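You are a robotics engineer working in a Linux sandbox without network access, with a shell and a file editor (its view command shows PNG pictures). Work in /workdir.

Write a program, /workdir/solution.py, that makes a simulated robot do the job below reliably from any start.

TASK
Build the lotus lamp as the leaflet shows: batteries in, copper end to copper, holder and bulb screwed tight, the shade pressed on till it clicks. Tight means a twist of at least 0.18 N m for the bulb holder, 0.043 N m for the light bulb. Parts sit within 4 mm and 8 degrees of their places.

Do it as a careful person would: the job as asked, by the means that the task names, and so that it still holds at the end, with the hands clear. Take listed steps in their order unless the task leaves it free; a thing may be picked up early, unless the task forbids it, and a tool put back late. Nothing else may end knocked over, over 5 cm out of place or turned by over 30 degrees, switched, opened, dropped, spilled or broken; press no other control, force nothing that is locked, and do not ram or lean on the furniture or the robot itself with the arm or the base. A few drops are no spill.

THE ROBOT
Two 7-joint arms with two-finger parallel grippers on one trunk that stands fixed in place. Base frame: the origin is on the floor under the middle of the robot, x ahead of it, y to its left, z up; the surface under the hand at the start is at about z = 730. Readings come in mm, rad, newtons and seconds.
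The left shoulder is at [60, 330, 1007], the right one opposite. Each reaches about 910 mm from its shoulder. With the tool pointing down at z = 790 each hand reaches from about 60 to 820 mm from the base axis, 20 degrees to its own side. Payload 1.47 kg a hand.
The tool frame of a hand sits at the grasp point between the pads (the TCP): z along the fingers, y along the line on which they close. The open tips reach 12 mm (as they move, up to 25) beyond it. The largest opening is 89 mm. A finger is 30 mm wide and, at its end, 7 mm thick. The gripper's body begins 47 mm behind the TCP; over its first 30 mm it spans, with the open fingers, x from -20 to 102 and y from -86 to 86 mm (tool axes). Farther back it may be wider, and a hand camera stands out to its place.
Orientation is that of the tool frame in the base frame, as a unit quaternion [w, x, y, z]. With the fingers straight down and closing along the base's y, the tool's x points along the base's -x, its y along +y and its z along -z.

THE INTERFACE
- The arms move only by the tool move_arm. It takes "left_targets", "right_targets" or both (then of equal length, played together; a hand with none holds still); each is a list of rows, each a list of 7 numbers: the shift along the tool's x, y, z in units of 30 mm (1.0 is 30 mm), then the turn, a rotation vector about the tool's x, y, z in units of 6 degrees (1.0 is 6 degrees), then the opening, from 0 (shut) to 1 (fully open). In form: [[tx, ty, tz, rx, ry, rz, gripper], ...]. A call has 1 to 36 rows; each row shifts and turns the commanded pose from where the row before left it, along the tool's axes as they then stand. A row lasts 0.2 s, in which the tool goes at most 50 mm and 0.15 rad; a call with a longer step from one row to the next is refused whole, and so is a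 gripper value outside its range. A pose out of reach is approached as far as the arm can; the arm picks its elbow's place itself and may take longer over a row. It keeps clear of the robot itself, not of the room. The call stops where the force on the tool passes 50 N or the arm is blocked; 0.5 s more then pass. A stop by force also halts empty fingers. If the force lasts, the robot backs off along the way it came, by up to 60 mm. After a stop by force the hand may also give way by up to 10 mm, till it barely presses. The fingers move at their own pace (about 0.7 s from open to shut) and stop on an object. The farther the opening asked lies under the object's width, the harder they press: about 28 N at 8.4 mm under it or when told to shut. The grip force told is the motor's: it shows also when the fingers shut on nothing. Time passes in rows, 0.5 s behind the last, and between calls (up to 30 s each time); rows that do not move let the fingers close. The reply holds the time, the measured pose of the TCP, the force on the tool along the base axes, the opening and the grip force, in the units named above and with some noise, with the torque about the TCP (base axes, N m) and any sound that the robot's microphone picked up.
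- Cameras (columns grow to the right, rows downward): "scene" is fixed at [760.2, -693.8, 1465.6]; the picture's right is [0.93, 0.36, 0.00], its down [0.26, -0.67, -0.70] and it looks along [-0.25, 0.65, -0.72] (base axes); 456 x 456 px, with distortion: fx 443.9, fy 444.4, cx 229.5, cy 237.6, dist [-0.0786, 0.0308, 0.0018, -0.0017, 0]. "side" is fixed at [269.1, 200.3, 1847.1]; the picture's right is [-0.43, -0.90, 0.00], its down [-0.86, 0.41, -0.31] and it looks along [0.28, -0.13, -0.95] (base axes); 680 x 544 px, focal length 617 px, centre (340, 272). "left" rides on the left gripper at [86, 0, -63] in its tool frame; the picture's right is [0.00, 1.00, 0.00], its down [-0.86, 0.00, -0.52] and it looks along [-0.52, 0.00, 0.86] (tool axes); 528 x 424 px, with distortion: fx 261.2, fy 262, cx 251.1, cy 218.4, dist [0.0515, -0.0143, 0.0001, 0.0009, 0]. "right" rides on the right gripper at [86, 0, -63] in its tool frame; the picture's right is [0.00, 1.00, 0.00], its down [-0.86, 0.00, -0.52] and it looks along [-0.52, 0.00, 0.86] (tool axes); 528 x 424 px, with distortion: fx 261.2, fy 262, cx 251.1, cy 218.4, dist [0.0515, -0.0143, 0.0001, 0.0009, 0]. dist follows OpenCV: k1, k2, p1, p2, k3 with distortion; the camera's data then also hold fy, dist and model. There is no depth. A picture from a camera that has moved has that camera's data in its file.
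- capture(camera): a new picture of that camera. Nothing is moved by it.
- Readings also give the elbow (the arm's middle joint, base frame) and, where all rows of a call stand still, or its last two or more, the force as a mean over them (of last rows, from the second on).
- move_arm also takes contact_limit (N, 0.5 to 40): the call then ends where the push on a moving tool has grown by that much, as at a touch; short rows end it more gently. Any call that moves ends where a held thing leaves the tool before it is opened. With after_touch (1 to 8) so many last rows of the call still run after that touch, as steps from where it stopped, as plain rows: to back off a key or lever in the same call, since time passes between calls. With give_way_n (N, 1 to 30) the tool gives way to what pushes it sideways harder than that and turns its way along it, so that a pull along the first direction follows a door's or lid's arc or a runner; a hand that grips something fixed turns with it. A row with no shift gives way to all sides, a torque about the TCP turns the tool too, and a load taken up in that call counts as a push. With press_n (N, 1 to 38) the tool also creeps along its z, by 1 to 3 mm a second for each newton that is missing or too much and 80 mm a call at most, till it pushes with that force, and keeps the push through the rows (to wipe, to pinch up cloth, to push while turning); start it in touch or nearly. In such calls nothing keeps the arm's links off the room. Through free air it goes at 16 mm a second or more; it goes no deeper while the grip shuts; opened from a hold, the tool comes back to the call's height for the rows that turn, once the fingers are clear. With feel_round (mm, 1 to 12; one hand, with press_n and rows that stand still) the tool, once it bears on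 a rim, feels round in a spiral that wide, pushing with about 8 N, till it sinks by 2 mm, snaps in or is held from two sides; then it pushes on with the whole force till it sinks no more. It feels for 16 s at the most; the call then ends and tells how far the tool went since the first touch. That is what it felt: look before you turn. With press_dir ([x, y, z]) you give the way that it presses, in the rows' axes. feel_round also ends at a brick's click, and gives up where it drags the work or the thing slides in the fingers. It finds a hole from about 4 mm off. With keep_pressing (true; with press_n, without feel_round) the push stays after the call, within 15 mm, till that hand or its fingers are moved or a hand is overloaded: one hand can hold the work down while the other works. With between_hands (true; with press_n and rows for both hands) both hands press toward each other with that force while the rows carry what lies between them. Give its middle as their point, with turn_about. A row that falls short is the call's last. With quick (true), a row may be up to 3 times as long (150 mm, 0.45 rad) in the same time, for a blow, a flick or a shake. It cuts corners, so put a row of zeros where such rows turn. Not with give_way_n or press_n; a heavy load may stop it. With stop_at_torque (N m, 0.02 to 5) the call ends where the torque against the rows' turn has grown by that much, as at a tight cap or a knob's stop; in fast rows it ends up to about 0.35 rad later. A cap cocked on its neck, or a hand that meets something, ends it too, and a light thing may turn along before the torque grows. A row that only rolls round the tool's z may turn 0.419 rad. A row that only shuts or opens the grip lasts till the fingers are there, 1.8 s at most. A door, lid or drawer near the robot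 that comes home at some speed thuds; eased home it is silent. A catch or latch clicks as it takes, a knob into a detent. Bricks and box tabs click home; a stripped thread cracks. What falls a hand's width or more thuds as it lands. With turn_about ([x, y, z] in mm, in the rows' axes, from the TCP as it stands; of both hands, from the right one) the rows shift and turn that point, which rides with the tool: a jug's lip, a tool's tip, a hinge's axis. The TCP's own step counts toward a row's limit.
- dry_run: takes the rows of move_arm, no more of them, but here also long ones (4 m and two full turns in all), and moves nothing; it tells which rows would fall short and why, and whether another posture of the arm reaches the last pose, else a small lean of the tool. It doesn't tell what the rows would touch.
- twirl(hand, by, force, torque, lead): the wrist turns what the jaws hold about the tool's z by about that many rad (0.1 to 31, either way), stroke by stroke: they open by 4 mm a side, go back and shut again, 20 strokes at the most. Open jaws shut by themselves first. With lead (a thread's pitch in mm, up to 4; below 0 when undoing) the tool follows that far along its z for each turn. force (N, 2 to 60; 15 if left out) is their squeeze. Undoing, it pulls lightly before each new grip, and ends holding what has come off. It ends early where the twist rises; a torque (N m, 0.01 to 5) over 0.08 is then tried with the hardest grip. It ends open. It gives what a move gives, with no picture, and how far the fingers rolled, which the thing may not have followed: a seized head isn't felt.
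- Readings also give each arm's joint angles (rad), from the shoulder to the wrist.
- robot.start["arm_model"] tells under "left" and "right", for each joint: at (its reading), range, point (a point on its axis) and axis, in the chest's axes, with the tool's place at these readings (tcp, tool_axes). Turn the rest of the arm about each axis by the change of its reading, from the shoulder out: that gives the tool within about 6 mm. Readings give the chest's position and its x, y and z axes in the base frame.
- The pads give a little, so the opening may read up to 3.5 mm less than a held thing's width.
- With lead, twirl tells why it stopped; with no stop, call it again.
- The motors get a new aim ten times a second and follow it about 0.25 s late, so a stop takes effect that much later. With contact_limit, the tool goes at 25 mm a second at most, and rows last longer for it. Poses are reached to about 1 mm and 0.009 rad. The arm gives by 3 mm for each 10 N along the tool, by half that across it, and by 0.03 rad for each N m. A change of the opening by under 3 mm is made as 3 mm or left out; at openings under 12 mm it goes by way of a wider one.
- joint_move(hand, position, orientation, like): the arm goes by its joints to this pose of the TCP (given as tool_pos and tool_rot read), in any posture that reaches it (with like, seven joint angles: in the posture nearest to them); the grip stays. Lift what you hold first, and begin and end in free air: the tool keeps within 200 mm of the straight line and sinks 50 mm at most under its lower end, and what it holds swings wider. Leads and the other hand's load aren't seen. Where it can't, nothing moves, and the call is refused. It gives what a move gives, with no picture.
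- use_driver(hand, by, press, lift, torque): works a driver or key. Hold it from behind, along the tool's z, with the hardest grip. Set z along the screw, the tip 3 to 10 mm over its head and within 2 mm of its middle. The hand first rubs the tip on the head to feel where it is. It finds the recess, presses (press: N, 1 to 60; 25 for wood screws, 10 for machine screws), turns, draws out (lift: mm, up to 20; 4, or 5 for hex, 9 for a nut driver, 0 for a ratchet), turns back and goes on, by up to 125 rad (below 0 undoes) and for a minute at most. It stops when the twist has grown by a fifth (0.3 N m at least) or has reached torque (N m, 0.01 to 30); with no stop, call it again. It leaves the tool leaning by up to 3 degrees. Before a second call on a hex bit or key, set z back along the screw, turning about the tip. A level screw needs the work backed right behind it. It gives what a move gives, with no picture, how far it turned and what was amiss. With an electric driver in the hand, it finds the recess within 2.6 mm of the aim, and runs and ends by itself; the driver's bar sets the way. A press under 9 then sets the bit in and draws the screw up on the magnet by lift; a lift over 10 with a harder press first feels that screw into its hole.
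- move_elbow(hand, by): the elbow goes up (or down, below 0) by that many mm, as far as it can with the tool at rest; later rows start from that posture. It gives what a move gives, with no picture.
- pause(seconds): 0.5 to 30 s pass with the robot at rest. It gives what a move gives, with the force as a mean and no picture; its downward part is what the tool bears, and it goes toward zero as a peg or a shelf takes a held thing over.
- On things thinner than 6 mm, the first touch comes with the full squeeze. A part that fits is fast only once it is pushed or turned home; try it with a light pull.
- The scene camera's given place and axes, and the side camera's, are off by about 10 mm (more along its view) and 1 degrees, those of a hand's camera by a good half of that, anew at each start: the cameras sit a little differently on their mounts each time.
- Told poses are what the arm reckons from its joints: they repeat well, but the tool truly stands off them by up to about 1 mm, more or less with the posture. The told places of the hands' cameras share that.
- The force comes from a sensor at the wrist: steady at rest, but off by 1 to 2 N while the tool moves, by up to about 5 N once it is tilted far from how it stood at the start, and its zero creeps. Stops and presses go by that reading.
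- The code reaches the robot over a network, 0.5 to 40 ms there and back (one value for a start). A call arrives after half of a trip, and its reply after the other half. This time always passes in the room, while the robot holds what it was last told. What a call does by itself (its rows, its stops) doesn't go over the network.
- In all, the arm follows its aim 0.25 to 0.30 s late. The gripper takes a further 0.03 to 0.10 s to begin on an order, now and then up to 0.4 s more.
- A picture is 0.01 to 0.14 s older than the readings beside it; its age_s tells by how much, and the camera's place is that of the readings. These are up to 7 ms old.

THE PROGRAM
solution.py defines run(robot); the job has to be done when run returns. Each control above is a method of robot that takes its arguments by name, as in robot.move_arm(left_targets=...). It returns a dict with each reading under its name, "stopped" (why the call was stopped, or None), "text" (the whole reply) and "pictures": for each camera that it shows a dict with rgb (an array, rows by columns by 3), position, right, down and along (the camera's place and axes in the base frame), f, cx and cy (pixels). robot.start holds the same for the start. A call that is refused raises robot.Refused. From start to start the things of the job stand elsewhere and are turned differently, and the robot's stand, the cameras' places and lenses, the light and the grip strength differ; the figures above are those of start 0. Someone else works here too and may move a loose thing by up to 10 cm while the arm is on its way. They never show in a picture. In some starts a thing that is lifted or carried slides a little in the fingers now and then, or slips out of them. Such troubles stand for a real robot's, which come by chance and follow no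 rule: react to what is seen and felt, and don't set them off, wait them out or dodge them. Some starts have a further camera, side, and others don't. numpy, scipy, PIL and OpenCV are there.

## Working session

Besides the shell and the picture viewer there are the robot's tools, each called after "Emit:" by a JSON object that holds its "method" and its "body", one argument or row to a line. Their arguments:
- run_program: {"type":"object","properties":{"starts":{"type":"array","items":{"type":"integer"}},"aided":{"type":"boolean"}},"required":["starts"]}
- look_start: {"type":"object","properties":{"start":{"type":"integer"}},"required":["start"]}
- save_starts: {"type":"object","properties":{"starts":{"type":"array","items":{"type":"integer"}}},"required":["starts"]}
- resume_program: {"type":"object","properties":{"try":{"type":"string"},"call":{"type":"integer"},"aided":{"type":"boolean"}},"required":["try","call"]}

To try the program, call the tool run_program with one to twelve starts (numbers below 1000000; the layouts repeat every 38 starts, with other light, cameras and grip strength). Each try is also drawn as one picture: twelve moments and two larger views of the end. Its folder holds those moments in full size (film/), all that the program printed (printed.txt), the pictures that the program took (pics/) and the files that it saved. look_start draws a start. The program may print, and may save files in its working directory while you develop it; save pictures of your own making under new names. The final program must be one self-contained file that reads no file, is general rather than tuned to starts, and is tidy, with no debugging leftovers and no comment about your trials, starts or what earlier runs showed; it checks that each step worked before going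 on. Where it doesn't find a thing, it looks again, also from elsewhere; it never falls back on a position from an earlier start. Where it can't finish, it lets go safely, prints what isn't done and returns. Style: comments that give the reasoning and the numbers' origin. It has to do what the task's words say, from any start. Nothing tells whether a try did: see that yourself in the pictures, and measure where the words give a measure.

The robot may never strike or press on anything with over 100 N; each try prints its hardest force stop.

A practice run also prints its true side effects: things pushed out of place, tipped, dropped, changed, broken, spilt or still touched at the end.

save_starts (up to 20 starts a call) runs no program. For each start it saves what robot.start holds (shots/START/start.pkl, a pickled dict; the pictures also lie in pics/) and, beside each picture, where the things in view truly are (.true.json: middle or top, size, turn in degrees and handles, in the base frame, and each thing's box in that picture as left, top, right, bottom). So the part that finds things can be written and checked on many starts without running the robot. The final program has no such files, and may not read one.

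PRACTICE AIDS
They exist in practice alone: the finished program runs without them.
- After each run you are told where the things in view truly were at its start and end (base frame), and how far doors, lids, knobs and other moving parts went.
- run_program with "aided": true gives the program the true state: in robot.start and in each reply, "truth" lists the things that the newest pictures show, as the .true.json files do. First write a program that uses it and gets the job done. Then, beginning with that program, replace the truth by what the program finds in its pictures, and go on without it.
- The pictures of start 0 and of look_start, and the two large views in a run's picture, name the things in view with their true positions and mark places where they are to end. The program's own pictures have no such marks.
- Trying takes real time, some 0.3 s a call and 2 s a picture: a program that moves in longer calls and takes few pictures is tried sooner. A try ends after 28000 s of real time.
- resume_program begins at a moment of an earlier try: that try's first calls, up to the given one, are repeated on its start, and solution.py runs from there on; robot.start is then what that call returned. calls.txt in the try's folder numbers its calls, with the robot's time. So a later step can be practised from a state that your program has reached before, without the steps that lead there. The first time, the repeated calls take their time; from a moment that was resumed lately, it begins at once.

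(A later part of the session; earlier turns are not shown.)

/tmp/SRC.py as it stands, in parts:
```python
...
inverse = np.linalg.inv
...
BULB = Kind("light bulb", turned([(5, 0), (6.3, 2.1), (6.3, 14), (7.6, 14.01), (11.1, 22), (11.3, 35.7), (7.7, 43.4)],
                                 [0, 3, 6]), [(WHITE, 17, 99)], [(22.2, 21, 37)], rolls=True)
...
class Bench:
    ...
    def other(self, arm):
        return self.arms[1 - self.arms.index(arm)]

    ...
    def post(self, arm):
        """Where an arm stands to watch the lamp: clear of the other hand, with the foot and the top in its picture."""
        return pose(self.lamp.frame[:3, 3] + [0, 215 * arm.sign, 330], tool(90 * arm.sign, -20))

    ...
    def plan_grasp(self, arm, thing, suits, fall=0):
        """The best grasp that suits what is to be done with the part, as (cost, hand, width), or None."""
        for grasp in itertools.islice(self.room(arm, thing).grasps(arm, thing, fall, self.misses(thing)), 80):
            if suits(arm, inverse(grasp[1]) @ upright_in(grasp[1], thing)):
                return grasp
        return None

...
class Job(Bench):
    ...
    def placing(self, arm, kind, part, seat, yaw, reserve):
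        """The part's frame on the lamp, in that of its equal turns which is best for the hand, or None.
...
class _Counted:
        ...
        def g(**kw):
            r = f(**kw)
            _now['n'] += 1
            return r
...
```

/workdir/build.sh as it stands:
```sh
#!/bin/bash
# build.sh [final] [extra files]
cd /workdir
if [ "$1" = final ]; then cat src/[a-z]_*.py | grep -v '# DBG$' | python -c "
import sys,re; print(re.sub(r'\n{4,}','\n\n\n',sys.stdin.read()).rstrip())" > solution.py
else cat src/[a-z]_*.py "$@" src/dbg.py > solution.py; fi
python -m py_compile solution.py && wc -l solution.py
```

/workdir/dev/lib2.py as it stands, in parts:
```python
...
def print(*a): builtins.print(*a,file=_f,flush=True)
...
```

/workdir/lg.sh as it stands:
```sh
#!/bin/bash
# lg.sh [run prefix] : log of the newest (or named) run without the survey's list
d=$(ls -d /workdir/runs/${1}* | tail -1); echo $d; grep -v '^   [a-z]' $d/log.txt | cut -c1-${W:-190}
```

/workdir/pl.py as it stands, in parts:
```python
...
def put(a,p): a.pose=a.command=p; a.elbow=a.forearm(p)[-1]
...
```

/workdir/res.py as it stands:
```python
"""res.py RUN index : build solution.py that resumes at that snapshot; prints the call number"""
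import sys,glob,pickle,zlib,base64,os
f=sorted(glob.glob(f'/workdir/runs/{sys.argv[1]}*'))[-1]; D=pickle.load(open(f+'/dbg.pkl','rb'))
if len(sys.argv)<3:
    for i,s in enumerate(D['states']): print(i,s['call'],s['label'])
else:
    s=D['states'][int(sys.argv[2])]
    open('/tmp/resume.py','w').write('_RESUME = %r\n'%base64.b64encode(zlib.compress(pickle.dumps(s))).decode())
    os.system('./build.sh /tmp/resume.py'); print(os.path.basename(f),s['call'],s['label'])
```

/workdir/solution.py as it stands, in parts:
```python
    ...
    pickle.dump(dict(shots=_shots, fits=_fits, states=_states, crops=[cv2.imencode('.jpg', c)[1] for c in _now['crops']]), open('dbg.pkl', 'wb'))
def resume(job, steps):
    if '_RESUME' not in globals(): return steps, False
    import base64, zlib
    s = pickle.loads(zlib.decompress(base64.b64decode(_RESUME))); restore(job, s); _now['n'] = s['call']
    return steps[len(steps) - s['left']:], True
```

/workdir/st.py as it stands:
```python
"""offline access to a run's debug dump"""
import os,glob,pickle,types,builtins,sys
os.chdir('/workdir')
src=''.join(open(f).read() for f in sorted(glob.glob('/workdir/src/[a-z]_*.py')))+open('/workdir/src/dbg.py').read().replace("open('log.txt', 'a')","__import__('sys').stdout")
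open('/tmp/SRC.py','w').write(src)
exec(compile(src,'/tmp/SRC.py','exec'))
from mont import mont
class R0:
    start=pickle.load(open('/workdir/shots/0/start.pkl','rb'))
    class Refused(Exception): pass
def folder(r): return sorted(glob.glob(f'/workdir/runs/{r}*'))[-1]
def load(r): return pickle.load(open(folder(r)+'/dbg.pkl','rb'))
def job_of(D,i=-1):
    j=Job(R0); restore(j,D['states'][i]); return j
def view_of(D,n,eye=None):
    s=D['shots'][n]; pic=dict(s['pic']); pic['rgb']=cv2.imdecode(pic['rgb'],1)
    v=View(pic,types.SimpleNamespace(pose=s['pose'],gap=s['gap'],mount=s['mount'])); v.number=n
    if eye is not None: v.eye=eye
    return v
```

```bash
cd /workdir && cat > /tmp/stop.py <<'E'
E
python res.py 036_start131 8 && sed -i 's/^def resume(job, steps):/def resume(job, steps):\n    return _resume(job, steps)[0][:2], True\ndef _resume(job, steps):/' solution.py && tail -8 solution.py | cut -c1-150
```

```text
2057 solution.py
036_start131 364 the leaf pair at 98 mm
    pickle.dump(dict(shots=_shots, fits=_fits, states=_states, crops=[cv2.imencode('.jpg', c)[1] for c in _now['crops']]), open('dbg.pkl', 'wb'))
def resume(job, steps):
    return _resume(job, steps)[0][:2], True
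def _resume(job, steps):
    if '_RESUME' not in globals(): return steps, False
    import base64, zlib
    s = pickle.loads(zlib.decompress(base64.b64decode(_RESUME))); restore(job, s); _now['n'] = s['call']
    return steps[len(steps) - s['left']:], True
```

Emit:
{"method": "resume_program", "body": {
  "try": "036_start131",
  "call": 364
}}

```text
start 131: the program ran to its end; ended at 796 s after 78 calls; force stops 0; side effects: none; picture: runs/037_start131/film.png
truly, at the start (base frame, mm): lamp foot middle [559.0, 121.0, 844.0], turned 20.0 degrees; battery middle [390.0, -69.0, 743.0], turned -90.0 degrees; battery middle [390.0, -134.0, 743.0], turned -90.0 degrees; foot cover middle [650.0, -366.0, 754.0], turned -142.0 degrees; stem sleeve middle [463.0, -20.0, 738.0], turned 103.0 degrees; leaf pair middle [675.0, -93.0, 738.0], turned -59.0 degrees; stem sleeve middle [675.0, -229.0, 738.0], turned -151.0 degrees; leaf pair middle [500.0, -290.0, 743.0], turned -92.0 degrees; stem sleeve middle [477.0, -117.0, 744.0], turned -19.0 degrees; calyx middle [466.0, 359.0, 743.0], turned -84.0 degrees; large petal tier middle [581.0, 485.0, 752.0], turned -84.0 degrees; spacer middle [464.0, 434.0, 740.0], turned -29.0 degrees; medium petal tier middle [628.0, 300.0, 757.0], turned -179.0 degrees; spacer middle [417.0, 229.0, 740.0], turned 2.0 degrees; small petal tier middle [402.0, 528.0, 758.0], turned 101.0 degrees; stamen crown middle [393.0, 328.0, 741.0], turned 79.0 degrees
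truly, at the end (base frame, mm): lamp foot middle [433.0, 92.0, 844.0], turned -35.0 degrees; battery middle [453.0, 78.0, 751.0], turned -35.0 degrees; battery middle [412.0, 107.0, 751.0], turned 145.0 degrees; foot cover middle [434.0, 93.0, 764.0], turned -78.0 degrees; stem sleeve middle [433.0, 93.0, 792.0], turned -68.0 degrees; leaf pair middle [433.0, 93.0, 807.0], turned 30.0 degrees; stem sleeve middle [433.0, 93.0, 848.0], turned -59.0 degrees; leaf pair middle [434.0, 92.0, 835.0], turned 117.0 degrees; stem sleeve middle [433.0, 93.0, 820.0], turned 84.0 degrees; calyx middle [466.0, 359.0, 743.0], turned -84.0 degrees; large petal tier middle [581.0, 485.0, 752.0], turned -84.0 degrees; spacer middle [464.0, 434.0, 740.0], turned -29.0 degrees; medium petal tier middle [628.0, 300.0, 757.0], turned -179.0 degrees; spacer middle [417.0, 229.0, 740.0], turned 2.0 degrees; small petal tier middle [402.0, 528.0, 758.0], turned 101.0 degrees; stamen crown middle [393.0, 328.0, 741.0], turned 79.0 degrees
The lamp is built.
```

```bash
cd /workdir && ./build.sh && W=150 ./lg.sh 037 | head -24; cat > t52.py <<'E'
from st import *
import st
from pl import rest,put
st.say=lambda *a:None
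for r in sys.argv[1:]:
    D=load(r); idx=[i for i,s in enumerate(D['states']) if s['label'].startswith('the light bulb at')]
    if not idx: continue
    j=job_of(D,idx[0]); out=[]
    for kind,seat in ((BULB,236),):
        th=[t for t in j.loose if t.kind is kind][0]; ins=[f for l,f,v in D['fits'] if l=='inspect light bulb']
        if ins: th.frame=ins[0]
        for arm in j.arms:
            put(j.other(arm),j.post(j.other(arm)))
            gr=j.plan_grasp(arm,th,lambda arm,part:j.placing(arm,kind,part,seat,0,True) is not None,0)
            if gr: g=inverse(th.frame)@gr[1]; out.append(f'{arm.side} {gr[0]:.0f} tcp z {g[2,3]:.1f} axis {g[2,2]:.2f}')
    print(r,out,flush=True)
E
R=$(ls runs | grep "^03[56]"); (python t52.py $(echo "$R" | sed -n '1~2p') & python t52.py $(echo "$R" | sed -n '2~2p'); wait)
```

```text
2056 solution.py
/workdir/runs/037_start131
== the leaf pair at 98 mm at 668 s, call 364, real 588
    lamp 0.7 [432.26  92.47 730.  ] -126.3 [-0.72 -0.29]
    skew [-0.01 -0.54 -1.85]
    SEAT leaf pair 0.83 [  1.69   0.77 126.  ] [ 18.08 -18.76  11.59]
    grasp left [428.98 102.58 979.07] [ 0.1  -0.43 -0.9 ] -23 in part [ 0.   0.  27.9] [-0. -0. -1.]
    last look 0.73 [-0.06  0.87 -0.02]
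    gap 22.0 28.5 [-0.4  0.2  0.1]
    SEAT leaf pair 0.76 [-0.09 -0.06 -0.95] [-0.19 -0.04 -4.71]
    grasp left [431.51  96.5  859.09] [ 0.13 -0.63 -0.77] 134 in part [-4.01  0.49 32.04] [ 0.64 -0.08 -0.77]
    last look 0.74 [ 0.13 -0.43  1.16]
    gap 21.5 28.2 [-2.2 -0.7  0.5]
    SEAT leaf pair 0.76 [-0.3  0.6 -0.3] [0.06 0.19 2.25]
    skew [ 0.04  0.65 -2.98]
== the stem sleeve at 110 mm at 725 s, call 400, real 673
    lamp 0.76 [431.99  93.47 730.  ] -126.1 [-0.27  1.  ]
    skew [ 1.29 -3.53 -2.73]
    inspect 0.93 [ 674.4  -228.59  737.45] [-0.  0.  1.] [-0.23 -0.64 -0.54]
    cost 15.7
    grasp right [ 674.4  -228.5   761.64] [ 0. -0. -1.] 1 in part [ 0.    0.   32.19] [ 0.  0. -1.]
    last look 0.92 [ 0.16 -0.43 -0.07]
    gap 16.8 27.6 [-0.2  0.3 -0.5]
    lamp 0.65 [431.86  93.78 730.  ] -126.5 [-0.14  0.3 ]
    in hand 0.56 [ 0.45 -0.01 -0.82] [ 0.04 -1.33  0.02] 16.8
035_start120 ['right 9 tcp z 28.5 axis -0.00']
035_start124 ['left 31 tcp z 35.4 axis 0.26', 'right 12 tcp z 28.5 axis -0.00']
035_start126 ['left 30 tcp z 28.5 axis -0.00', 'right 23 tcp z 28.5 axis -0.00']
035_start129 ['right 8 tcp z 28.5 axis -0.00']
035_start151 ['right 50 tcp z 50.3 axis -0.87']
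036_start130 ['right 27 tcp z 28.5 axis -0.00']
035_start122 ['left 9 tcp z 48.2 axis -0.98', 'right 4 tcp z 45.9 axis -1.00']
036_start132 ['left 48 tcp z 50.3 axis -0.87', 'right 22 tcp z 28.5 axis -0.00']
036_start159 ['right 12 tcp z 28.5 axis -0.00']
036_start162 ['left 24 tcp z 35.7 axis 0.26', 'right 22 tcp z 35.7 axis 0.26']
036_start177 ['right 7 tcp z 28.5 axis -0.00']
035_start125 ['left 92 tcp z 39.1 axis -0.26', 'right 17 tcp z 28.5 axis -0.00']
035_start128 ['left 16 tcp z 28.5 axis -0.00', 'right 40 tcp z 28.5 axis -0.00']
035_start137 []
035_start141 ['left 34 tcp z 34.1 axis -0.26', 'right 30 tcp z 28.5 axis -0.00']
036_start114 ['left 21 tcp z 23.6 axis 0.26', 'right 7 tcp z 28.5 axis -0.00']
036_start118 ['left 48 tcp z 28.5 axis -0.00', 'right 8 tcp z 28.5 axis -0.00']
036_start133 ['left 26 tcp z 27.0 axis 0.50', 'right 7 tcp z 28.5 axis -0.00']
036_start160 ['left 29 tcp z 28.5 axis -0.00', 'right 17 tcp z 28.5 axis -0.00']
036_start175 ['left 54 tcp z 25.3 axis 0.50', 'right 58 tcp z 25.3 axis 0.50']
```

```bash
cd /workdir && ./build.sh && wc -l solution.py src/*.py && ls runs | tail -5
```

```text
2056 solution.py
  2056 solution.py
    83 src/a_base.py
   227 src/b_arm.py
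    63 src/c_view.py
   237 src/d_fit.py
    82 src/dbg.py
    98 src/e_parts.py
   223 src/f_map.py
   109 src/g_lamp.py
   148 src/h_plan.py
   335 src/i_bench.py
   451 src/j_job.py
  4112 total
036_start160
036_start162
036_start175
036_start177
037_start131
```

```bash
cd /workdir && cat src/a_base.py src/b_arm.py src/c_view.py
```

```text
import itertools

import cv2
import numpy as np
from scipy.optimize import least_squares
from scipy.spatial.transform import Rotation

UP = np.array([0.0, 0.0, 1.0])
TABLE = 730.0           # given height of the table top
BOARD = TABLE + 6       # the two parts boards are 6 mm thick
FULL_GAP = 88.8         # finger gap that the opening 1 reads


class Trouble(Exception):
    """A step did not go as planned; it can be tried again after a fresh look."""


class Askew(Trouble):
    """A part has been seen to sit badly; it can be taken again from there without a fresh look."""


# ---------------------------------------------------------------- geometry
# Poses are 4 x 4 matrices in the base frame, lengths are in mm, angles in degrees.

def unit(v):
    return v / np.maximum(np.linalg.norm(v, axis=-1, keepdims=True), 1e-9)


def wrap(angle, period=360.0):
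    return (angle + period / 2) % period - period / 2


def bearing(v):
    return np.degrees(np.arctan2(v[1], v[0]))


def level(angle):
    """The level unit vector with that bearing."""
    return np.array([np.cos(np.radians(angle)), np.sin(np.radians(angle)), 0.0])


def turn(vector):
    """Rotation matrix of a rotation vector in degrees."""
    return cv2.Rodrigues(np.radians(np.array(vector, float)))[0]


def turn_vector(rot):
    return np.degrees(Rotation.from_matrix(rot).as_rotvec())


def swing(a, b):
    """Rotation vector of the shortest turn that takes direction a to direction b."""
    axis = np.cross(a, b)
    return unit(axis) * np.degrees(np.arctan2(np.linalg.norm(axis), a @ b))


def pose(position=(0, 0, 0), rot=np.eye(3)):
    result = np.eye(4)
    result[:3, :3], result[:3, 3] = rot, position
    return result


def shifted(frame, by):
    return pose(frame[:3, 3] + by, frame[:3, :3])


def carry(frame, points):
    return points @ frame[:3, :3].T + frame[:3, 3]


inverse = np.linalg.inv
FINGERS_DOWN = np.diag([1.0, -1.0, -1.0])


def tool(yaw, lean=0.0):
    """Tool orientation with the camera side toward yaw and the fingers leaning toward that side."""
    return turn(UP * yaw) @ turn([0, -lean, 0]) @ FINGERS_DOWN


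def split(rot):
    """A tool orientation as (swing of the fingers from straight down, yaw of the camera side)."""
    tip = swing(-UP, rot[:, 2])
    return tip, bearing(turn(-tip) @ rot[:, 0])


# ---------------------------------------------------------------- the arms

CAMERA = np.array([86.0, 0.0, -63.0])   # given place of a hand's camera in the tool frame
CAMERA_TILT = 31.0                      # it looks back toward the fingers by this much


def fingertip(gap):
    """How far the tips reach beyond the TCP: they swing on 55 mm links, 12 open and 25 nearly shut."""
    return np.sqrt(55 ** 2 - (gap / 2 - 8.93) ** 2) - 30.04


def gripper_boxes(gap):
    """The hand as boxes (lowest and highest corner) in the tool frame: six for the fingers, then the rest."""
    pad, tip = gap / 2, fingertip(gap)
    finger = np.array([[[-15.5, pad, tip - 11], [15.5, pad + 7.5, tip]],
                       [[-16, pad, tip - 46], [16, pad + 14, tip - 11]],
                       [[-16, pad, tip - 75], [16, pad + 23, tip - 46]]])
    rest = [[[-12, -pad - 45, -100], [12, pad + 45, tip - 60]],     # knuckles
            [[-26, -55, -85], [26, 55, -46]],                       # palm
            [[-60, -48, -330], [42, 48, -83]],                      # motor and wrist
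            [[24, -15, -130], [116, 15, -75]],                      # camera on its bracket
            [[76, -15, -75], [104, 15, -62]]]                       # the camera's front
    return np.concatenate([finger, np.sort(finger * [1, -1, 1], axis=1), rest])


def corners(box):
    return np.array(list(itertools.product(*box.T)))


def hand_cloud(hand):
    return carry(hand, np.vstack([box_edges(*box)[::5, 0] for box in gripper_boxes(FULL_GAP)]))


class Arm:
    """One arm. Rows count from the commanded pose, so that pose is tracked here."""

    def __init__(self, robot, side):
        self.robot, self.side = robot, side
        self.sign = 1 if side == "left" else -1
        self.shoulder = np.array([60.0, 330.0 * self.sign, 1007.0])
        self.mount = np.zeros(6)        # how the camera sits off its told place
        self.heard = ""
        self.read(robot.start)
        self.command, self.adrift = self.pose, False
        self.opening = min(1.0, self.gap / FULL_GAP)

    def read(self, reply):
        w, x, y, z = reply[self.side + "_tool_rot"]
        self.pose = pose(reply[self.side + "_tool_pos"], Rotation.from_quat([x, y, z, w]).as_matrix())
        self.force = np.array(reply[self.side + "_wrist_force"])
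        self.gap = reply[self.side + "_finger_gap"]
        self.squeeze = reply[self.side + "_finger_force"]
        self.joints = np.degrees(reply[self.side + "_joint angles"])
        self.elbow = np.array(reply[self.side + "_elbow"])
        self.stopped = reply.get("stopped") or ""
        self.heard += " ".join(line for line in reply.get("text", "").splitlines() if "heard" in line)

    def distance(self, point):
        return np.linalg.norm(point[..., :2] - self.shoulder[:2], axis=-1)

    def heading(self, point):
        return bearing(point[:2] - self.shoulder[:2])

    def roll(self, goal):
        """About how far the last joint stands from the middle of its range of +-175 degrees."""
        return wrap(split(goal[:3, :3])[1] - self.heading(goal[:3, 3]))

    def wrist(self, goal):
        """Where the forearm ends: 247 up the tool and 76 beside it, toward the shoulder (from the arm's model)."""
        along, joint = goal[:3, 2], goal[:3, 3] - 247 * goal[:3, 2]
        toward = self.shoulder - joint
        return joint + 76 * unit(toward - along * (toward @ along))

    def stretch(self, goal):
        return np.linalg.norm(self.wrist(goal) - self.shoulder)

    def strain(self, goal):
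        """A cost that is 0 for an easy pose and grows toward the ends of the arm's range."""
        stretch, roll = self.stretch(goal), abs(self.roll(goal))
        if not 175 < stretch < 638 or roll > 172:
            return np.inf
        # Where the tool comes into line with the forearm, the wrist may flip over.
        reach = unit(self.wrist(goal) - self.shoulder)
        bend = np.arctan2(goal[:3, 2] @ unit(reach * reach[2] - UP), goal[:3, 2] @ reach) - self.fold(stretch)
        return (0.3 * max(0, stretch - 600, (250 - stretch) / 2) + 6 * max(0, stretch - 630)
                + 0.15 * max(0, roll - 90) + max(0, roll - 140, 4 * (roll - 157))
                + 0.25 * max(0, 20 - np.degrees(bend)))

    @staticmethod
    def fold(stretch):
        """The angle in rad between the forearm (351 long, after an upper arm of 298) and the line to the shoulder."""
        return np.arccos(np.clip((stretch ** 2 + 351 ** 2 - 298 ** 2) / (2 * stretch * 351), -1, 1))

    def forearm(self, goal):
        """Points along the forearm, taking the elbow to be up."""
        wrist, fold = self.wrist(goal), self.fold(self.stretch(goal))
        back = unit(self.shoulder - wrist)
        return np.linspace(wrist, wrist + 351 * (np.cos(fold) * back + np.sin(fold) * unit(UP - back * back[2])), 7)

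    def cloud(self):
        """Points on the hand and round the forearm, which is about 110 thick, as they stand."""
        line = np.linspace(self.wrist(self.pose), self.elbow, 10)
        return np.vstack([hand_cloud(self.pose)] + [line + 55 * way for way in np.r_[np.eye(3), -np.eye(3)]])

    def path(self, goals, step=45.0):
        """Poses, one a row, through the goals. The yaw takes the way round that the last joint allows."""
        at, (tip, yaw) = self.command[:3, 3], split(self.command[:3, :3])
        near = self.heading(at) + self.sign * self.joints[6]
        yaw = near + wrap(yaw - near)
        poses = []
        for goal in goals:
            to, (to_tip, to_yaw) = goal[:3, 3], split(goal[:3, :3])
            if abs(wrap(to_yaw - yaw)) < 25 and np.linalg.norm(to - at) < 150:
                to_yaw = yaw + wrap(to_yaw - yaw)
            else:
                to_yaw = self.heading(to) + self.roll(goal)
            angle = np.linalg.norm(to_tip - tip) + abs(to_yaw - yaw)
            count = int(max(np.linalg.norm(to - at) / step, angle / min(8.0, step))) + 1    # a row may turn 8.6
            for t in np.arange(1, count + 1) / count:
                rot = turn(tip + (to_tip - tip) * t) @ tool(yaw + (to_yaw - yaw) * t)
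                poses.append(pose(at + (to - at) * t, rot))
            at, tip, yaw = to, to_tip, to_yaw
        return poses

    def rows(self, poses):
        steps = [inverse(a) @ b for a, b in zip([self.command] + poses, poses)]
        rows = [np.r_[s[:3, 3] / 30, turn_vector(s[:3, :3]) / 6, self.opening] for s in steps]
        return {self.side + "_targets": np.round(rows, 6).tolist()}

    def can_reach(self, *goals):
        poses = self.path(goals)
        poses = poses[::-(len(poses) // 36 + 1)][::-1]
        verdict = self.robot.dry_run(**self.rows(poses))["text"]
        if "every row is in reach" not in verdict: say("      dry:", len(poses), verdict[:260].replace(chr(10), " "))  # DBG
        return "every row is in reach" in verdict

    def run(self, poses, **options):
        for first in range(0, len(poses), 36):
            batch = poses[first:first + 36]
            self.read(self.robot.move_arm(**self.rows(batch), **options))
            self.command = batch[-1]
            if self.stopped:
                break

    def lose_track(self):
        self.command, self.adrift = self.pose, True

    def move(self, *goals, gap=None, step=45.0, free=True):
        """Goes through the goals and checks the arrival. free: the tool ends touching nothing."""
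        if gap is not None:
            self.opening = min(1.0, gap / FULL_GAP)
        self.run(self.path(goals, step) + [goals[-1]])
        miss = inverse(self.command) @ self.pose
        far = np.linalg.norm(miss[:3, 3]) > 6 or np.linalg.norm(turn_vector(miss[:3, :3])) > 3
        if self.stopped or (far and not self.adrift):
            self.lose_track()
            raise Trouble(f"the {self.side} hand did not arrive ({self.stopped or 'out of reach'})")
        if free:
            # The joints stick by about 0.5 mm, so one reading corrects only a third of the belief.
            share = 1.0 if self.adrift else 0.35
            self.command = self.command @ pose(miss[:3, 3] * share, turn(turn_vector(miss[:3, :3]) * share))
            self.adrift = False

    def touch(self, goal, limit, step=4.0):
        """Goes straight toward the goal; true if a push of that many newtons ended it early."""
        start = self.command[:3, 3]
        self.run(self.path([goal], step), contact_limit=limit)
        if not self.stopped:
            return False
        if "as much as was asked" not in self.stopped:
            self.lose_track()
            raise Trouble(f"the {self.side} hand was stopped ({self.stopped})")
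        way = unit(goal[:3, 3] - start)
        self.command = pose(start + way * ((self.pose[:3, 3] - start) @ way), goal[:3, :3])
        return True

    def fingers(self, gap):
        self.opening = min(1.0, gap / FULL_GAP)
        self.run([self.command] * 3)

    def press(self, newtons, **options):
        """Pushes straight down, however the tool stands."""
        self.run([self.command] * 2, press_n=newtons, press_dir=(-self.command[2, :3]).tolist(), **options)
        self.lose_track()

    def twirl(self, **options):
        """Turns what lies between the fingers clockwise; true once the twist has reached the torque asked."""
        self.read(self.robot.twirl(hand=self.side, **options))
        say("    twirl", self.pose[:3, 3], self.text)  # DBG
        self.lose_track()
        self.opening = min(1.0, self.gap / FULL_GAP)
        return "rose to the torque" in self.stopped

    def pose_at(self, joints):
        """The tool's pose at these joint angles, by the arm's model."""
        model, frame = self.robot.start["arm_model"][self.side], pose(self.shoulder * UP)
        for angle, point, axis in zip(joints - np.degrees(model["at"]), model["point"], model["axis"]):
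            frame = frame @ pose(point, turn(angle * np.array(axis))) @ pose(-np.array(point))
        return frame @ pose(model["tcp"], np.transpose(model["tool_axes"]))

    def rest(self, aside=0):
        """Goes up and beside the work (aside: degrees farther out), into the posture that leaves each joint most room."""
        posture = np.array([-15 - 7 * self.sign - aside, -26, 0, 122, 0, 84, 0])
        if abs(posture - self.joints).max() < 5:
            return
        self.move(self.drawn_in(shifted(self.command, UP * max(0, 1090 - self.command[2, 3]))))
        # Turning a flipped wrist back swings the tool widely, which joint_move allows only in stages.
        flipped = self.joints[5] < 10 or abs(self.joints[4]) > 110
        for joints in np.linspace(self.joints, posture, 5 if flipped else 2)[1:]:
            goal = self.pose_at(joints)
            x, y, z, w = Rotation.from_matrix(goal[:3, :3]).as_quat().tolist()
            self.read(self.robot.joint_move(hand=self.side, position=goal[:3, 3].tolist(),
                                            orientation=[w, x, y, z], like=np.radians(joints).tolist()))
            self.lose_track()
            if self.stopped:
                raise Trouble(f"the {self.side} hand did not get to its rest ({self.stopped})")

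    def drawn_in(self, goal):
        """The goal, moved level toward the shoulder as far as the arm's length demands."""
        while self.stretch(goal) > 625 and self.distance(goal[:3, 3]) > 300:
            goal = shifted(goal, -10 * level(self.heading(goal[:3, 3])))
        return goal

    def look(self):
        return View(self.robot.capture(camera=self.side)["pictures"][self.side], self)


# ---------------------------------------------------------------- pictures

class View:
    """A picture of a hand's camera with the camera's corrected place."""

    def __init__(self, picture, arm):
        self.rgb = np.ascontiguousarray(picture["rgb"], np.uint8)
        self.focal = np.array([picture["f"], picture.get("fy", picture["f"])], float)
        self.centre = np.array([picture["cx"], picture["cy"]], float)
        self.dist = np.array(picture.get("dist", [0] * 5), float)
        axes = Rotation.from_matrix(np.array([picture["right"], picture["down"], picture["along"]]).T)
        self.told = pose(picture["position"], axes.as_matrix())
        self.hand, self.gap = arm.pose, arm.gap
        self.correct(arm.mount)
        # Logarithms make contrast independent of the light's strength: brightness, red-green, yellow-blue.
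        log = np.log(cv2.GaussianBlur(self.rgb.astype(np.float32), (0, 0), 0.6) + 16)
        red, green, blue = cv2.split(log)
        self.tones = np.dstack([log.mean(2), 1.3 * (red - green), 1.3 * ((red + green) / 2 - blue)])

    def correct(self, mount):
        frame = self.told @ small_move(mount)
        self.eye, self.axes = frame[:3, 3], frame[:3, :3]
        self.clear = np.zeros(self.rgb.shape[:2], np.uint8)
        self.clear[3:-3, 3:-3] = 1
        self.hide_hand(self.hand, self.gap)

    def hide(self, points):
        """Leaves out the part of the picture that a convex thing with these corners covers."""
        points = points[(points - self.eye) @ self.axes[:, 2] > 15]
        if len(points) > 2:
            cv2.fillConvexPoly(self.clear, cv2.convexHull(np.round(self.project(points)).astype(np.int32)), 0)

    def hide_hand(self, hand, gap):
        for box in gripper_boxes(gap)[:8]:
            self.hide(carry(hand, corners(box + [[-0.5], [0.5]])))

    def shows(self, points):
        column, row = np.clip(np.round(self.project(points)).astype(int), 0, np.array(self.clear.shape[::-1]) - 1).T
        return self.clear[row, column].T > 0

    def project(self, points):
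        q = (points - self.eye) @ self.axes
        depth = np.maximum(q[..., 2], 1e-3)
        x, y = np.clip(q[..., 0] / depth, -2, 2), np.clip(q[..., 1] / depth, -2, 2)
        k1, k2, p1, p2, k3 = self.dist
        r = np.minimum(x * x + y * y, 3)
        bent = [x * k + 2 * p1 * x * y + p2 * (r + 2 * x * x), y * k + p1 * (r + 2 * y * y) + 2 * p2 * x * y]
        return np.stack(bent, -1) * self.focal + self.centre

    def rays(self, pixels):
        """Unit directions of these pixels in the camera's own axes."""
        flat = ((pixels - self.centre) / self.focal).reshape(-1, 1, 2)
        flat = cv2.undistortPoints(flat, np.eye(3), self.dist).reshape(-1, 2)
        return unit(np.c_[flat, np.ones(len(flat))])

    def sample(self, image, points):
        """Values of the image where a 2D array of points shows; 0 outside the picture."""
        return cv2.remap(image, self.project(points).astype(np.float32), None, cv2.INTER_LINEAR)
```

```bash
cd /workdir && cat src/d_fit.py src/e_parts.py
```

```text
# ---------------------------------------------------------------- shapes and their fit to pictures

def spaced(line, step):
    """Points about a step apart along a broken line, and the line's direction at each."""
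    points, ways = [], []
    for a, b in zip(line[:-1], line[1:]):
        count = max(1, round(np.linalg.norm(b - a) / step))
        points.append(a + (np.arange(count)[:, None] + 0.5) / count * (b - a))
        ways.append(np.tile(unit(b - a), (count, 1)))
    return np.vstack(points), np.vstack(ways)


def circle(radius, height, step):
    angles = np.linspace(0, 2 * np.pi, int(np.clip(2 * np.pi * radius / step, 12, 90)) + 1)
    return np.c_[radius * np.cos(angles), radius * np.sin(angles), np.full(len(angles), height)]


def box_edges(low, high):
    """Rows of point and the normals of the two faces that meet there, along the edges of a box."""
    box, rows = np.array([low, high], float), []
    for axis, i, j in itertools.product(range(3), (0, 1), (0, 1)):
        first, second = (axis + 1) % 3, (axis + 2) % 3
        ends = box.copy()
        ends[:, first], ends[:, second] = box[i, first], box[j, second]
        rows += [[point, (2 * i - 1) * np.eye(3)[first], (2 * j - 1) * np.eye(3)[second]]
                 for point in spaced(ends, 2.5)[0]]
    return np.array(rows)


class Shape:
    """A body turned about z from a profile of (radius, height), with what stands out from it.

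    rings are its sharp round edges; petal is half the rim of one of its fold petals;
    blocks are boxes on it, each there four times, mirrored in x and y.
    """

    def __init__(self, profile, rings, petal=(), fold=1, blocks=()):
        self.profile, self.petal, self.fold = np.array(profile, float), np.array(petal, float), fold
        self.middle = np.array([0, 0, self.profile[[0, -1], 1].mean()])
        wall, ways = spaced(self.profile, 2.0)
        slopes = np.arctan2(-ways[:, 0], ways[:, 1])
        # At a rounded outer corner the outline stays while the normal sweeps from one wall to the next.
        legs = np.diff(self.profile, axis=0)
        legs = np.arctan2(-legs[:, 0], legs[:, 1])
        for corner, before, after in zip(self.profile[1:], legs, legs[1:]):
            if tuple(corner) not in rings:
                sweep = np.arange(before, after, 0.08)[1:]
                wall, slopes = np.vstack([wall, np.tile(corner, (len(sweep), 1))]), np.r_[slopes, sweep]
        self.wall = np.c_[wall, np.cos(slopes), np.sin(slopes)]
        self.blocks = [np.sort(np.array(block) * [x, y, 1], axis=0)
                       for block in blocks for x in (1, -1) for y in (1, -1)]
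        self.creases = np.vstack([np.zeros((0, 3, 3))] + [box_edges(*block) for block in self.blocks])
        lines = [self.petal * [1, side, 1] @ turn(UP * 360 * k / fold).T
                 for k in range(fold) for side in (1, -1) if len(petal)]
        lines += [circle(*ring, 2.0) for ring in rings]
        self.points, self.ways = (np.vstack(column) for column in zip(*(spaced(line, 3.0) for line in lines)))

    def surface(self):
        """Points about 3 mm apart all over the shape."""
        skin = np.vstack([[0, self.profile[0, 1]], self.profile, [0, self.profile[-1, 1]]])
        points = [circle(radius, height, 3.0) for radius, height in np.vstack([spaced(skin, 3.0)[0], self.profile])]
        points += [self.creases[:, 0]]
        if len(self.petal):
            rim = spaced(np.vstack([[10, 5, 3], self.petal]), 3.0)[0]       # petals spring from low on the hub
            # Across its width a petal is cupped, by 0.27 of its half width.
            blade = np.array([(x, y * t, z - 0.27 * y * (1 - t * t))
                              for x, y, z in rim for t in np.linspace(-1, 1, int(y / 1.5) + 2)])
            points += [blade @ turn(UP * 360 * k / self.fold).T for k in range(self.fold)]
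        return np.vstack(points)

    def edges(self, eye):
        """The edge points that an eye sees, and for each the direction across the edge."""
        radius, height, out, up = self.wall.T
        cosine = (radius * out - up * (eye[2] - height)) / np.maximum(out * np.hypot(*eye[:2]), 1e-6)
        grazed = abs(cosine) < 1
        angle = np.arctan2(eye[1], eye[0]) + np.r_[np.arccos(cosine[grazed]), -np.arccos(cosine[grazed])]
        radius, height, out, up = np.tile(self.wall[grazed], (2, 1)).T
        facing = (self.creases[:, 1:] * (eye - self.creases[:, :1])).sum(2) > 0
        outline = self.creases[facing[:, 0] != facing[:, 1]]
        sharp = np.vstack([self.points, outline[:, 0]])
        ways = np.vstack([self.ways, np.cross(outline[:, 1], outline[:, 2])])
        points = np.vstack([np.c_[radius * np.cos(angle), radius * np.sin(angle), height], sharp])
        normals = np.vstack([np.c_[out * np.cos(angle), out * np.sin(angle), up], unit(np.cross(ways, sharp - eye))])
        sight = points[:, None] + unit(eye - points)[:, None] * np.array([[1, 2, 4, 7, 11, 16, 22, 30]]).T
        body = np.interp(sight[..., 2] + 0.02, self.profile[:, 1], self.profile[:, 0], 0, 0)
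        seen = (np.hypot(sight[..., 0], sight[..., 1]) > body - 0.25).all(1)
        for low, high in self.blocks:
            seen &= ~((sight > low + 0.05) & (sight < high - 0.05)).all(2).any(1)
        return points[seen], normals[seen]


class Lines:
    """Straight edges, each given by its ends, which can be fitted like a shape."""

    def __init__(self, ends, step):
        self.points, self.ways = (np.vstack(column) for column in zip(*(spaced(pair, step) for pair in ends)))
        self.middle = self.points.mean(0)

    def edges(self, eye):
        return self.points, unit(np.cross(self.ways, self.points - eye))


def find_edges(shape, frame, views, reach):
    """Looks up to reach mm across each edge of the shape for an edge in the pictures.

    Returns rows of point, normal, offset of the edge found, its weight (0 to 1) and the pixel size.
    """
    steps = np.linspace(-1, 1, 25)
    rows = [np.zeros((0, 9))]
    for view in views:
        points, normals = shape.edges(carry(inverse(frame), view.eye))
        points, normals = carry(frame, points), normals @ frame[:3, :3].T
        clear = view.shows(points)
        points, normals = points[clear], normals[clear]
        if not len(points):
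            continue
        pixel = np.linalg.norm(points - view.eye, axis=1) / view.focal[0]
        span = np.maximum(reach, 1.5 * pixel)
        line = points[:, None] + normals[:, None] * (span[:, None] * steps)[..., None]
        half = (normals * 0.7 * pixel[:, None])[:, None]
        rise = np.linalg.norm(view.sample(view.tones, line + half) - view.sample(view.tones, line - half), axis=2)
        peak = np.zeros_like(rise)
        peak[:, 1:-1] = (rise[:, 1:-1] >= rise[:, :-2]) & (rise[:, 1:-1] > rise[:, 2:])
        each, best = np.arange(len(rise)), np.clip(np.argmax(peak * np.sqrt(rise) * np.exp(-steps ** 2), 1), 1, 23)
        before, top, after = (rise[each, best + k] for k in (-1, 0, 1))
        between = np.clip(0.5 * (before - after) / np.minimum(before - 2 * top + after, -1e-6), -0.5, 0.5)
        # Grain makes steps of about 0.03 in the tones; from 0.18 on an edge is beyond doubt.
        weight = np.clip((top - 0.03) / 0.15, 0, 1) * peak[each, best]
        rows.append(np.c_[points, normals, (steps[best] + between / 12) * span, weight, pixel])
    return np.vstack(rows)


def agreement(shape, frame, views):
    """The share of the shape's edges, 0 to 1, that the pictures show within a pixel of their place."""
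    rows = find_edges(shape, frame, views, 0)
    return (rows[:, 7] * np.exp(-0.5 * (rows[:, 6] / rows[:, 8]) ** 2)).sum() / max(len(rows), 30)


def fit(shape, guess, views, reach=4.0, slack=(20, 20, 20, 20, 20, 20), axes=np.eye(3)):
    """Moves the shape from the guess till its edges lie on those of the pictures.

    slack tells how far the guess may be wrong: mm along the axes, then degrees about them.
    """
    both = np.kron(np.eye(2), axes)
    stiffness = both @ np.diag(np.r_[slack[:3], np.radians(slack[3:])] ** -2.0) @ both.T
    frame = guess
    for span in reach * np.array([1, 1, 0.7, 0.7, 0.5, 0.35, 0.25, 0.2]):
        rows = find_edges(shape, frame, views, span)
        centre = carry(frame, shape.middle)
        slopes = np.c_[rows[:, 3:6], np.cross(rows[:, :3] - centre, rows[:, 3:6])]
        offset, weight, pixel = rows[:, 6:].T
        strayed = np.r_[centre - carry(guess, shape.middle), np.radians(turn_vector(frame[:3, :3] @ guess[:3, :3].T))]
        change = np.zeros(6)
        for narrowing in (2, 3, 4, 5):
            misfit = (offset - slopes @ change) * narrowing / np.maximum(span, 2 * pixel)
            trust = weight / (1 + misfit ** 2) / (2 * pixel) ** 2
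            change = np.linalg.solve(slopes.T @ (slopes * trust[:, None]) + stiffness,
                                     slopes.T @ (trust * offset) - stiffness @ strayed)
        frame = pose(centre + change[:3], turn(np.degrees(change[3:]))) @ shifted(frame, -centre)
    return frame


# ---------------------------------------------------------------- how a camera sits on its hand

# The outline of an open finger as the camera sees it, in the tool frame: its end, the pad's end and far side, its back.
FINGER = np.array([[(15, 47, 10.4), (15, 50.5, 10.4)], [(10, 44.5, 10.8), (-10, 44.5, 10.8)],
                   [(-14.6, 44.5, 6), (-14.6, 44.5, -20)], [(15, 51.8, 8), (15, 51.8, -2)]])
FINGERS = Lines(np.concatenate([FINGER, FINGER * [1, -1, 1]]), 1.0)


def small_move(six):
    """The pose of a shift in mm and a rotation vector in degrees."""
    return pose(six[:3], turn(six[3:]))


def shared_marks(views):
    """Marks that show in two pictures: for each, the pictures' numbers and the rays in their cameras' axes."""
    sift, matcher = cv2.SIFT_create(contrastThreshold=0.015), cv2.BFMatcher()
    found = []
    for number, view in enumerate(views):
        marks, looks = sift.detectAndCompute(cv2.cvtColor(view.rgb, cv2.COLOR_RGB2GRAY), None)
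        if len(marks) > 10:
            # OpenCV's SIFT reports its marks a quarter of a pixel too far right and down.
            found.append((number, view.rays(np.array([mark.pt for mark in marks]) - 0.25), looks))
    pairs = [((a[0], b[0]), (a[1][best.queryIdx], b[1][best.trainIdx]))
             for a, b in itertools.combinations(found, 2)
             for best, second in matcher.knnMatch(a[2], b[2], 2)
             if best.distance < 0.7 * second.distance
             and a[1][best.queryIdx] @ b[1][best.trainIdx] < 0.9999]    # the fingers never move in the picture
    if len(pairs) < 60:
        raise Trouble("the pictures show too little to check the camera")
    return (np.array(column) for column in zip(*pairs))


def calibrate(views):
    """How the camera truly sits on the hand, and the places of the marks that it has seen twice.

    With the right mount the two rays to a mark meet. That tells its turn; the fingers tell its place.
    """
    numbers, rays = shared_marks(views)
    # The given errors of the mount, then those of the arm's pose for each picture.
    spread = np.vstack([[6, 6, 9, 0.6, 0.6, 0.6]] + [[0.6, 0.6, 0.6, 0.1, 0.1, 0.1]] * len(views))

    def lines(errors):
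        mount, *strays = errors.reshape(-1, 6) * spread
        cameras = np.array([view.told @ small_move(mount + stray) for view, stray in zip(views, strays)])[numbers]
        return cameras[..., :3, 3], (cameras[..., :3, :3] @ rays[..., None])[..., 0]

    def misses(errors):
        eyes, ways = lines(errors)
        normals = np.cross(unit(eyes[:, 1] - eyes[:, 0])[:, None], ways)
        return views[0].focal[0] * (normals[:, 0] * ways[:, 1]).sum(1) / np.linalg.norm(normals, axis=(1, 2))

    def residuals(errors, pixels):
        off = misses(errors) / pixels
        return np.r_[np.sign(off) * np.sqrt(np.log1p(off ** 2)), errors]      # false pairs count little

    errors = np.zeros(spread.size)
    for pixels in (5, 2, 0.8, 0.35):
        errors = least_squares(residuals, errors, args=(pixels,), max_nfev=25).x
    mounts = []
    for view in views:
        view.correct(errors[:6] * spread[0])
        view.clear[:] = 1
        seen = fit(FINGERS, view.hand, [view], 5.0, (5, 5, 5, 0.1, 0.1, 0.1), view.hand[:3, :3])
        mount = inverse(view.told) @ view.hand @ inverse(seen) @ pose(view.eye, view.axes)
        mounts.append(np.r_[mount[:3, 3], turn_vector(mount[:3, :3])])

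    eyes, ways = lines(errors)
    across = np.cross(ways[:, 0], ways[:, 1])
    square = np.maximum((across ** 2).sum(1), 1e-9)
    depth = (np.cross(eyes[:, 1] - eyes[:, 0], ways[:, 1]) * across).sum(1) / square
    sure = (abs(misses(errors)) < 0.5) & (square > 0.02) & (depth > 0)
    say("  mounts sd", np.std(mounts, axis=0), "marks", errors[:6] * spread[0], sure.sum())  # DBG
    return np.median(mounts, axis=0), (eyes[:, 0] + ways[:, 0] * depth[:, None])[sure]


# ---------------------------------------------------------------- the parts
# Sizes were measured in close pictures. A part's z runs up its hole from its underside.

# Colours in the pictures' tones, counted from the grey of the table.
MOSS, GREEN, DULL_GREEN, LEAF_GREEN = (-0.7, -0.28, 0), (-0.85, -0.88, 0.1), (-0.9, -0.65, 0.17), (-0.9, -1.2, 0.16)
PINK, PALE_PINK, WHITE, BLACK = (-0.07, 0.72, -0.04), (0.09, 0.29, -0.02), (0.22, 0, 0), (-1.1, 0, 0)
YELLOW, AMBER, BLUE, COPPER = (-0.2, 0.16, 1.3), (-0.35, 0.35, 1.2), (-0.5, -0.32, -0.83), (-0.3, 0.47, 0.73)
GREY, WOOD, SHADED_WOOD = (0, 0, 0), (-0.19, 0.21, 0.45), (-0.9, 0.28, 0.57)


class Kind:
    """A kind of part.

    paints: its colours, each with the heights between which it shows.
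    grips: where the pads may close on it, as (width, lowest height for the fingertips, highest height).
    rolls: it may be found lying.
    """

    def __init__(self, name, shape, paints=(), grips=(), rolls=False, cloud=None):
        self.name, self.shape, self.paints, self.grips, self.rolls = name, shape, paints, grips, rolls
        self.cloud = shape.surface() if cloud is None else cloud
        self.height = shape.profile[-1, 1]
        self.radius = np.linalg.norm(self.cloud[:, :2], axis=1).max()
        self.period = 360 / shape.fold if shape.fold > 1 else 0     # after this turn it looks the same; 0 if round

    def reversed(self, frame):
        """The part's frame with its ends changed round, so that its widest stretch stays in place."""
        radius, height = self.shape.profile.T
        return frame @ pose(2 * UP * height[radius > 0.95 * radius.max()].mean(), turn([180, 0, 0]))


class Thing:
    def __init__(self, kind, frame):
        self.kind, self.frame = kind, frame

    @property
    def centre(self):
        return carry(self.frame, self.kind.shape.middle)

    @property
    def cloud(self):
        return carry(self.frame, self.kind.cloud)


def turned(profile, sharp, *holes, **more):
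    """A shape whose profile has sharp edges at the listed corners."""
    return Shape(profile, [profile[k] for k in sharp] + list(holes), **more)


def hub(radius, height, petal=(), fold=1):
    """A ring with the 9 mm hole for the stem; petals hide its lower edge."""
    return turned([(radius, 0), (radius, height)], [1] if petal else [0, 1], (4.3, height), petal=petal, fold=fold)


STEM_TOP = 228.0
FOOT_PROFILE = [(59.7, 0), (59.7, 12.5), (58.9, 14)]
CRADLE = 25.0           # a battery lies this far beside the stem, along the foot's x, with its axis 21 high
FOOT = Kind("lamp foot", turned(FOOT_PROFILE, [0, 2], fold=2, blocks=[
    [(25.8, CRADLE - 10.2, 14), (29.8, CRADLE + 10.2, 26.5)],       # contact plate
    [(15.5, CRADLE + 7.5, 14), (25.8, CRADLE + 10.2, 22)],          # the fins beside it
    [(15.5, CRADLE - 10.2, 14), (25.8, CRADLE - 7.5, 22)]]), [(MOSS, 0, 99)])
STEM = Kind("stem", turned([(4, 14), (4, STEM_TOP)], [1]), grips=[(8, 207, 226), (8, 218, 227)])
BATTERY = Kind("battery", turned([(6.8, -25), (6.8, 23.2)], [0, 1], (6.8, 9.2)),
               [(BLUE, -99, 9), (COPPER, 10, 99)], [(13.6, -9, 9)], rolls=True)
COVER = Kind("foot cover", turned([(54.4, 0), (54.4, 16.7), (49.7, 23.6), (11.7, 23.61), (11.7, 40)],
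                                  [0, 1, 2, 4], (4.3, 40)), [(GREEN, 0, 99)], [(23, 27, 40)])
SLEEVE = Kind("stem sleeve", hub(8.8, 16), [(DULL_GREEN, 0, 99)], [(17.6, 2, 16)], rolls=True)
LEAF = Kind("leaf pair", hub(11, 12, [(14, 10.5, 7.4), (22, 16.9, 10.7), (32, 20.6, 13.5), (42, 20.8, 14.7),
                                      (54, 17.1, 14.5), (66, 9.6, 12.7), (76.3, 0, 9.7)], 2),
            [(LEAF_GREEN, 0, 99)], [(22, 3, 12)])
CALYX = Kind("calyx", hub(13.2, 14, [(15, 7.7, 3.8), (20, 10, 4.6), (26, 9.8, 5.6), (32, 6.7, 6.1), (39.5, 0, 7)], 5),
             [(LEAF_GREEN, 0, 99)], [(26, 7, 14)])
LARGE = Kind("large petal tier", hub(11.2, 16, [(43.4, 26.1, 16), (56.2, 22, 20.5), (69, 13.2, 25.6),
                                                (81.7, 0, 31.4)], 6), [(PINK, 0, 99)], [(22, 9, 16)])
MEDIUM = Kind("medium petal tier", hub(11.2, 16, [(37.1, 21.8, 19.4), (45.7, 19.6, 24.5), (54.4, 12, 31.9),
                                                  (63, 0, 41.3)], 6), [(PALE_PINK, 0, 99)], [(22, 9.5, 16)])
SMALL = Kind("small petal tier", hub(11.2, 16, [(33.3, 18.3, 23.4), (37.8, 16.2, 27), (42.4, 10.5, 34.3),
                                                (46.9, 0, 45.5)], 6), [(WHITE, 16, 16)], [(22, 10.5, 16)])
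SPACER = Kind("spacer", hub(9.2, 9), [(WHITE, 0, 99)], [(18, 1.5, 9)], rolls=True)
CROWN = Kind("stamen crown", hub(12.2, 10), [(YELLOW, 10, 10)], [(42.6, 2, 10)],
             cloud=np.vstack([hub(12.2, 10).surface(), circle(21.3, 3, 3), circle(21.3, 8, 3)]))    # with its stamens
HOLDER = Kind("bulb holder", turned([(16.1, 0), (16.1, 19), (11.8, 19.01), (11.8, 33)], [0, 1, 3], (7.3, 33)),
              [(BLACK, 0, 99)], [(32, 8, 19), (23.6, 21, 33)], rolls=True)
BULB = Kind("light bulb", turned([(5, 0), (6.3, 2.1), (6.3, 14), (7.6, 14.01), (11.1, 22), (11.3, 35.7), (7.7, 43.4)],
                                 [0, 3, 6]), [(WHITE, 17, 99)], [(22.2, 21, 37)], rolls=True)
SHADE = Kind("shade", turned([(15.7, 0), (17, 8), (20.5, 18), (22, 30), (19.7, 42), (14.5, 52), (6, 60), (3, 63)],
                             [0], (12, 0)), [(AMBER, 0, 99)], [(44, 23, 37)], rolls=True)
STAND = Kind("wooden ring", turned([(13, 0), (13, 10)], [0, 1], (8, 10)), [(SHADED_WOOD, 10, 10)])

# The leaflet's order after the batteries: kind, height of its underside above the table
# (the hubs' heights summed up) and the turn of its petals from the foot's y, across the batteries.
STACK = [(COVER, 14, 0), (SLEEVE, 54, 0), (LEAF, 70, 60), (SLEEVE, 82, 0), (LEAF, 98, 150), (SLEEVE, 110, 0),
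         (CALYX, 126, 0), (LARGE, 140, 0), (SPACER, 156, 0), (MEDIUM, 165, 30), (SPACER, 181, 0),
         (SMALL, 190, 0), (CROWN, 206, 0), (HOLDER, 216, 0), (BULB, 236, 0), (SHADE, 236, 0)]
# These stand higher by so much till they are screwed or pressed home.
PROUD = {HOLDER: 4.5, BULB: 6.0, SHADE: 1.2}
```

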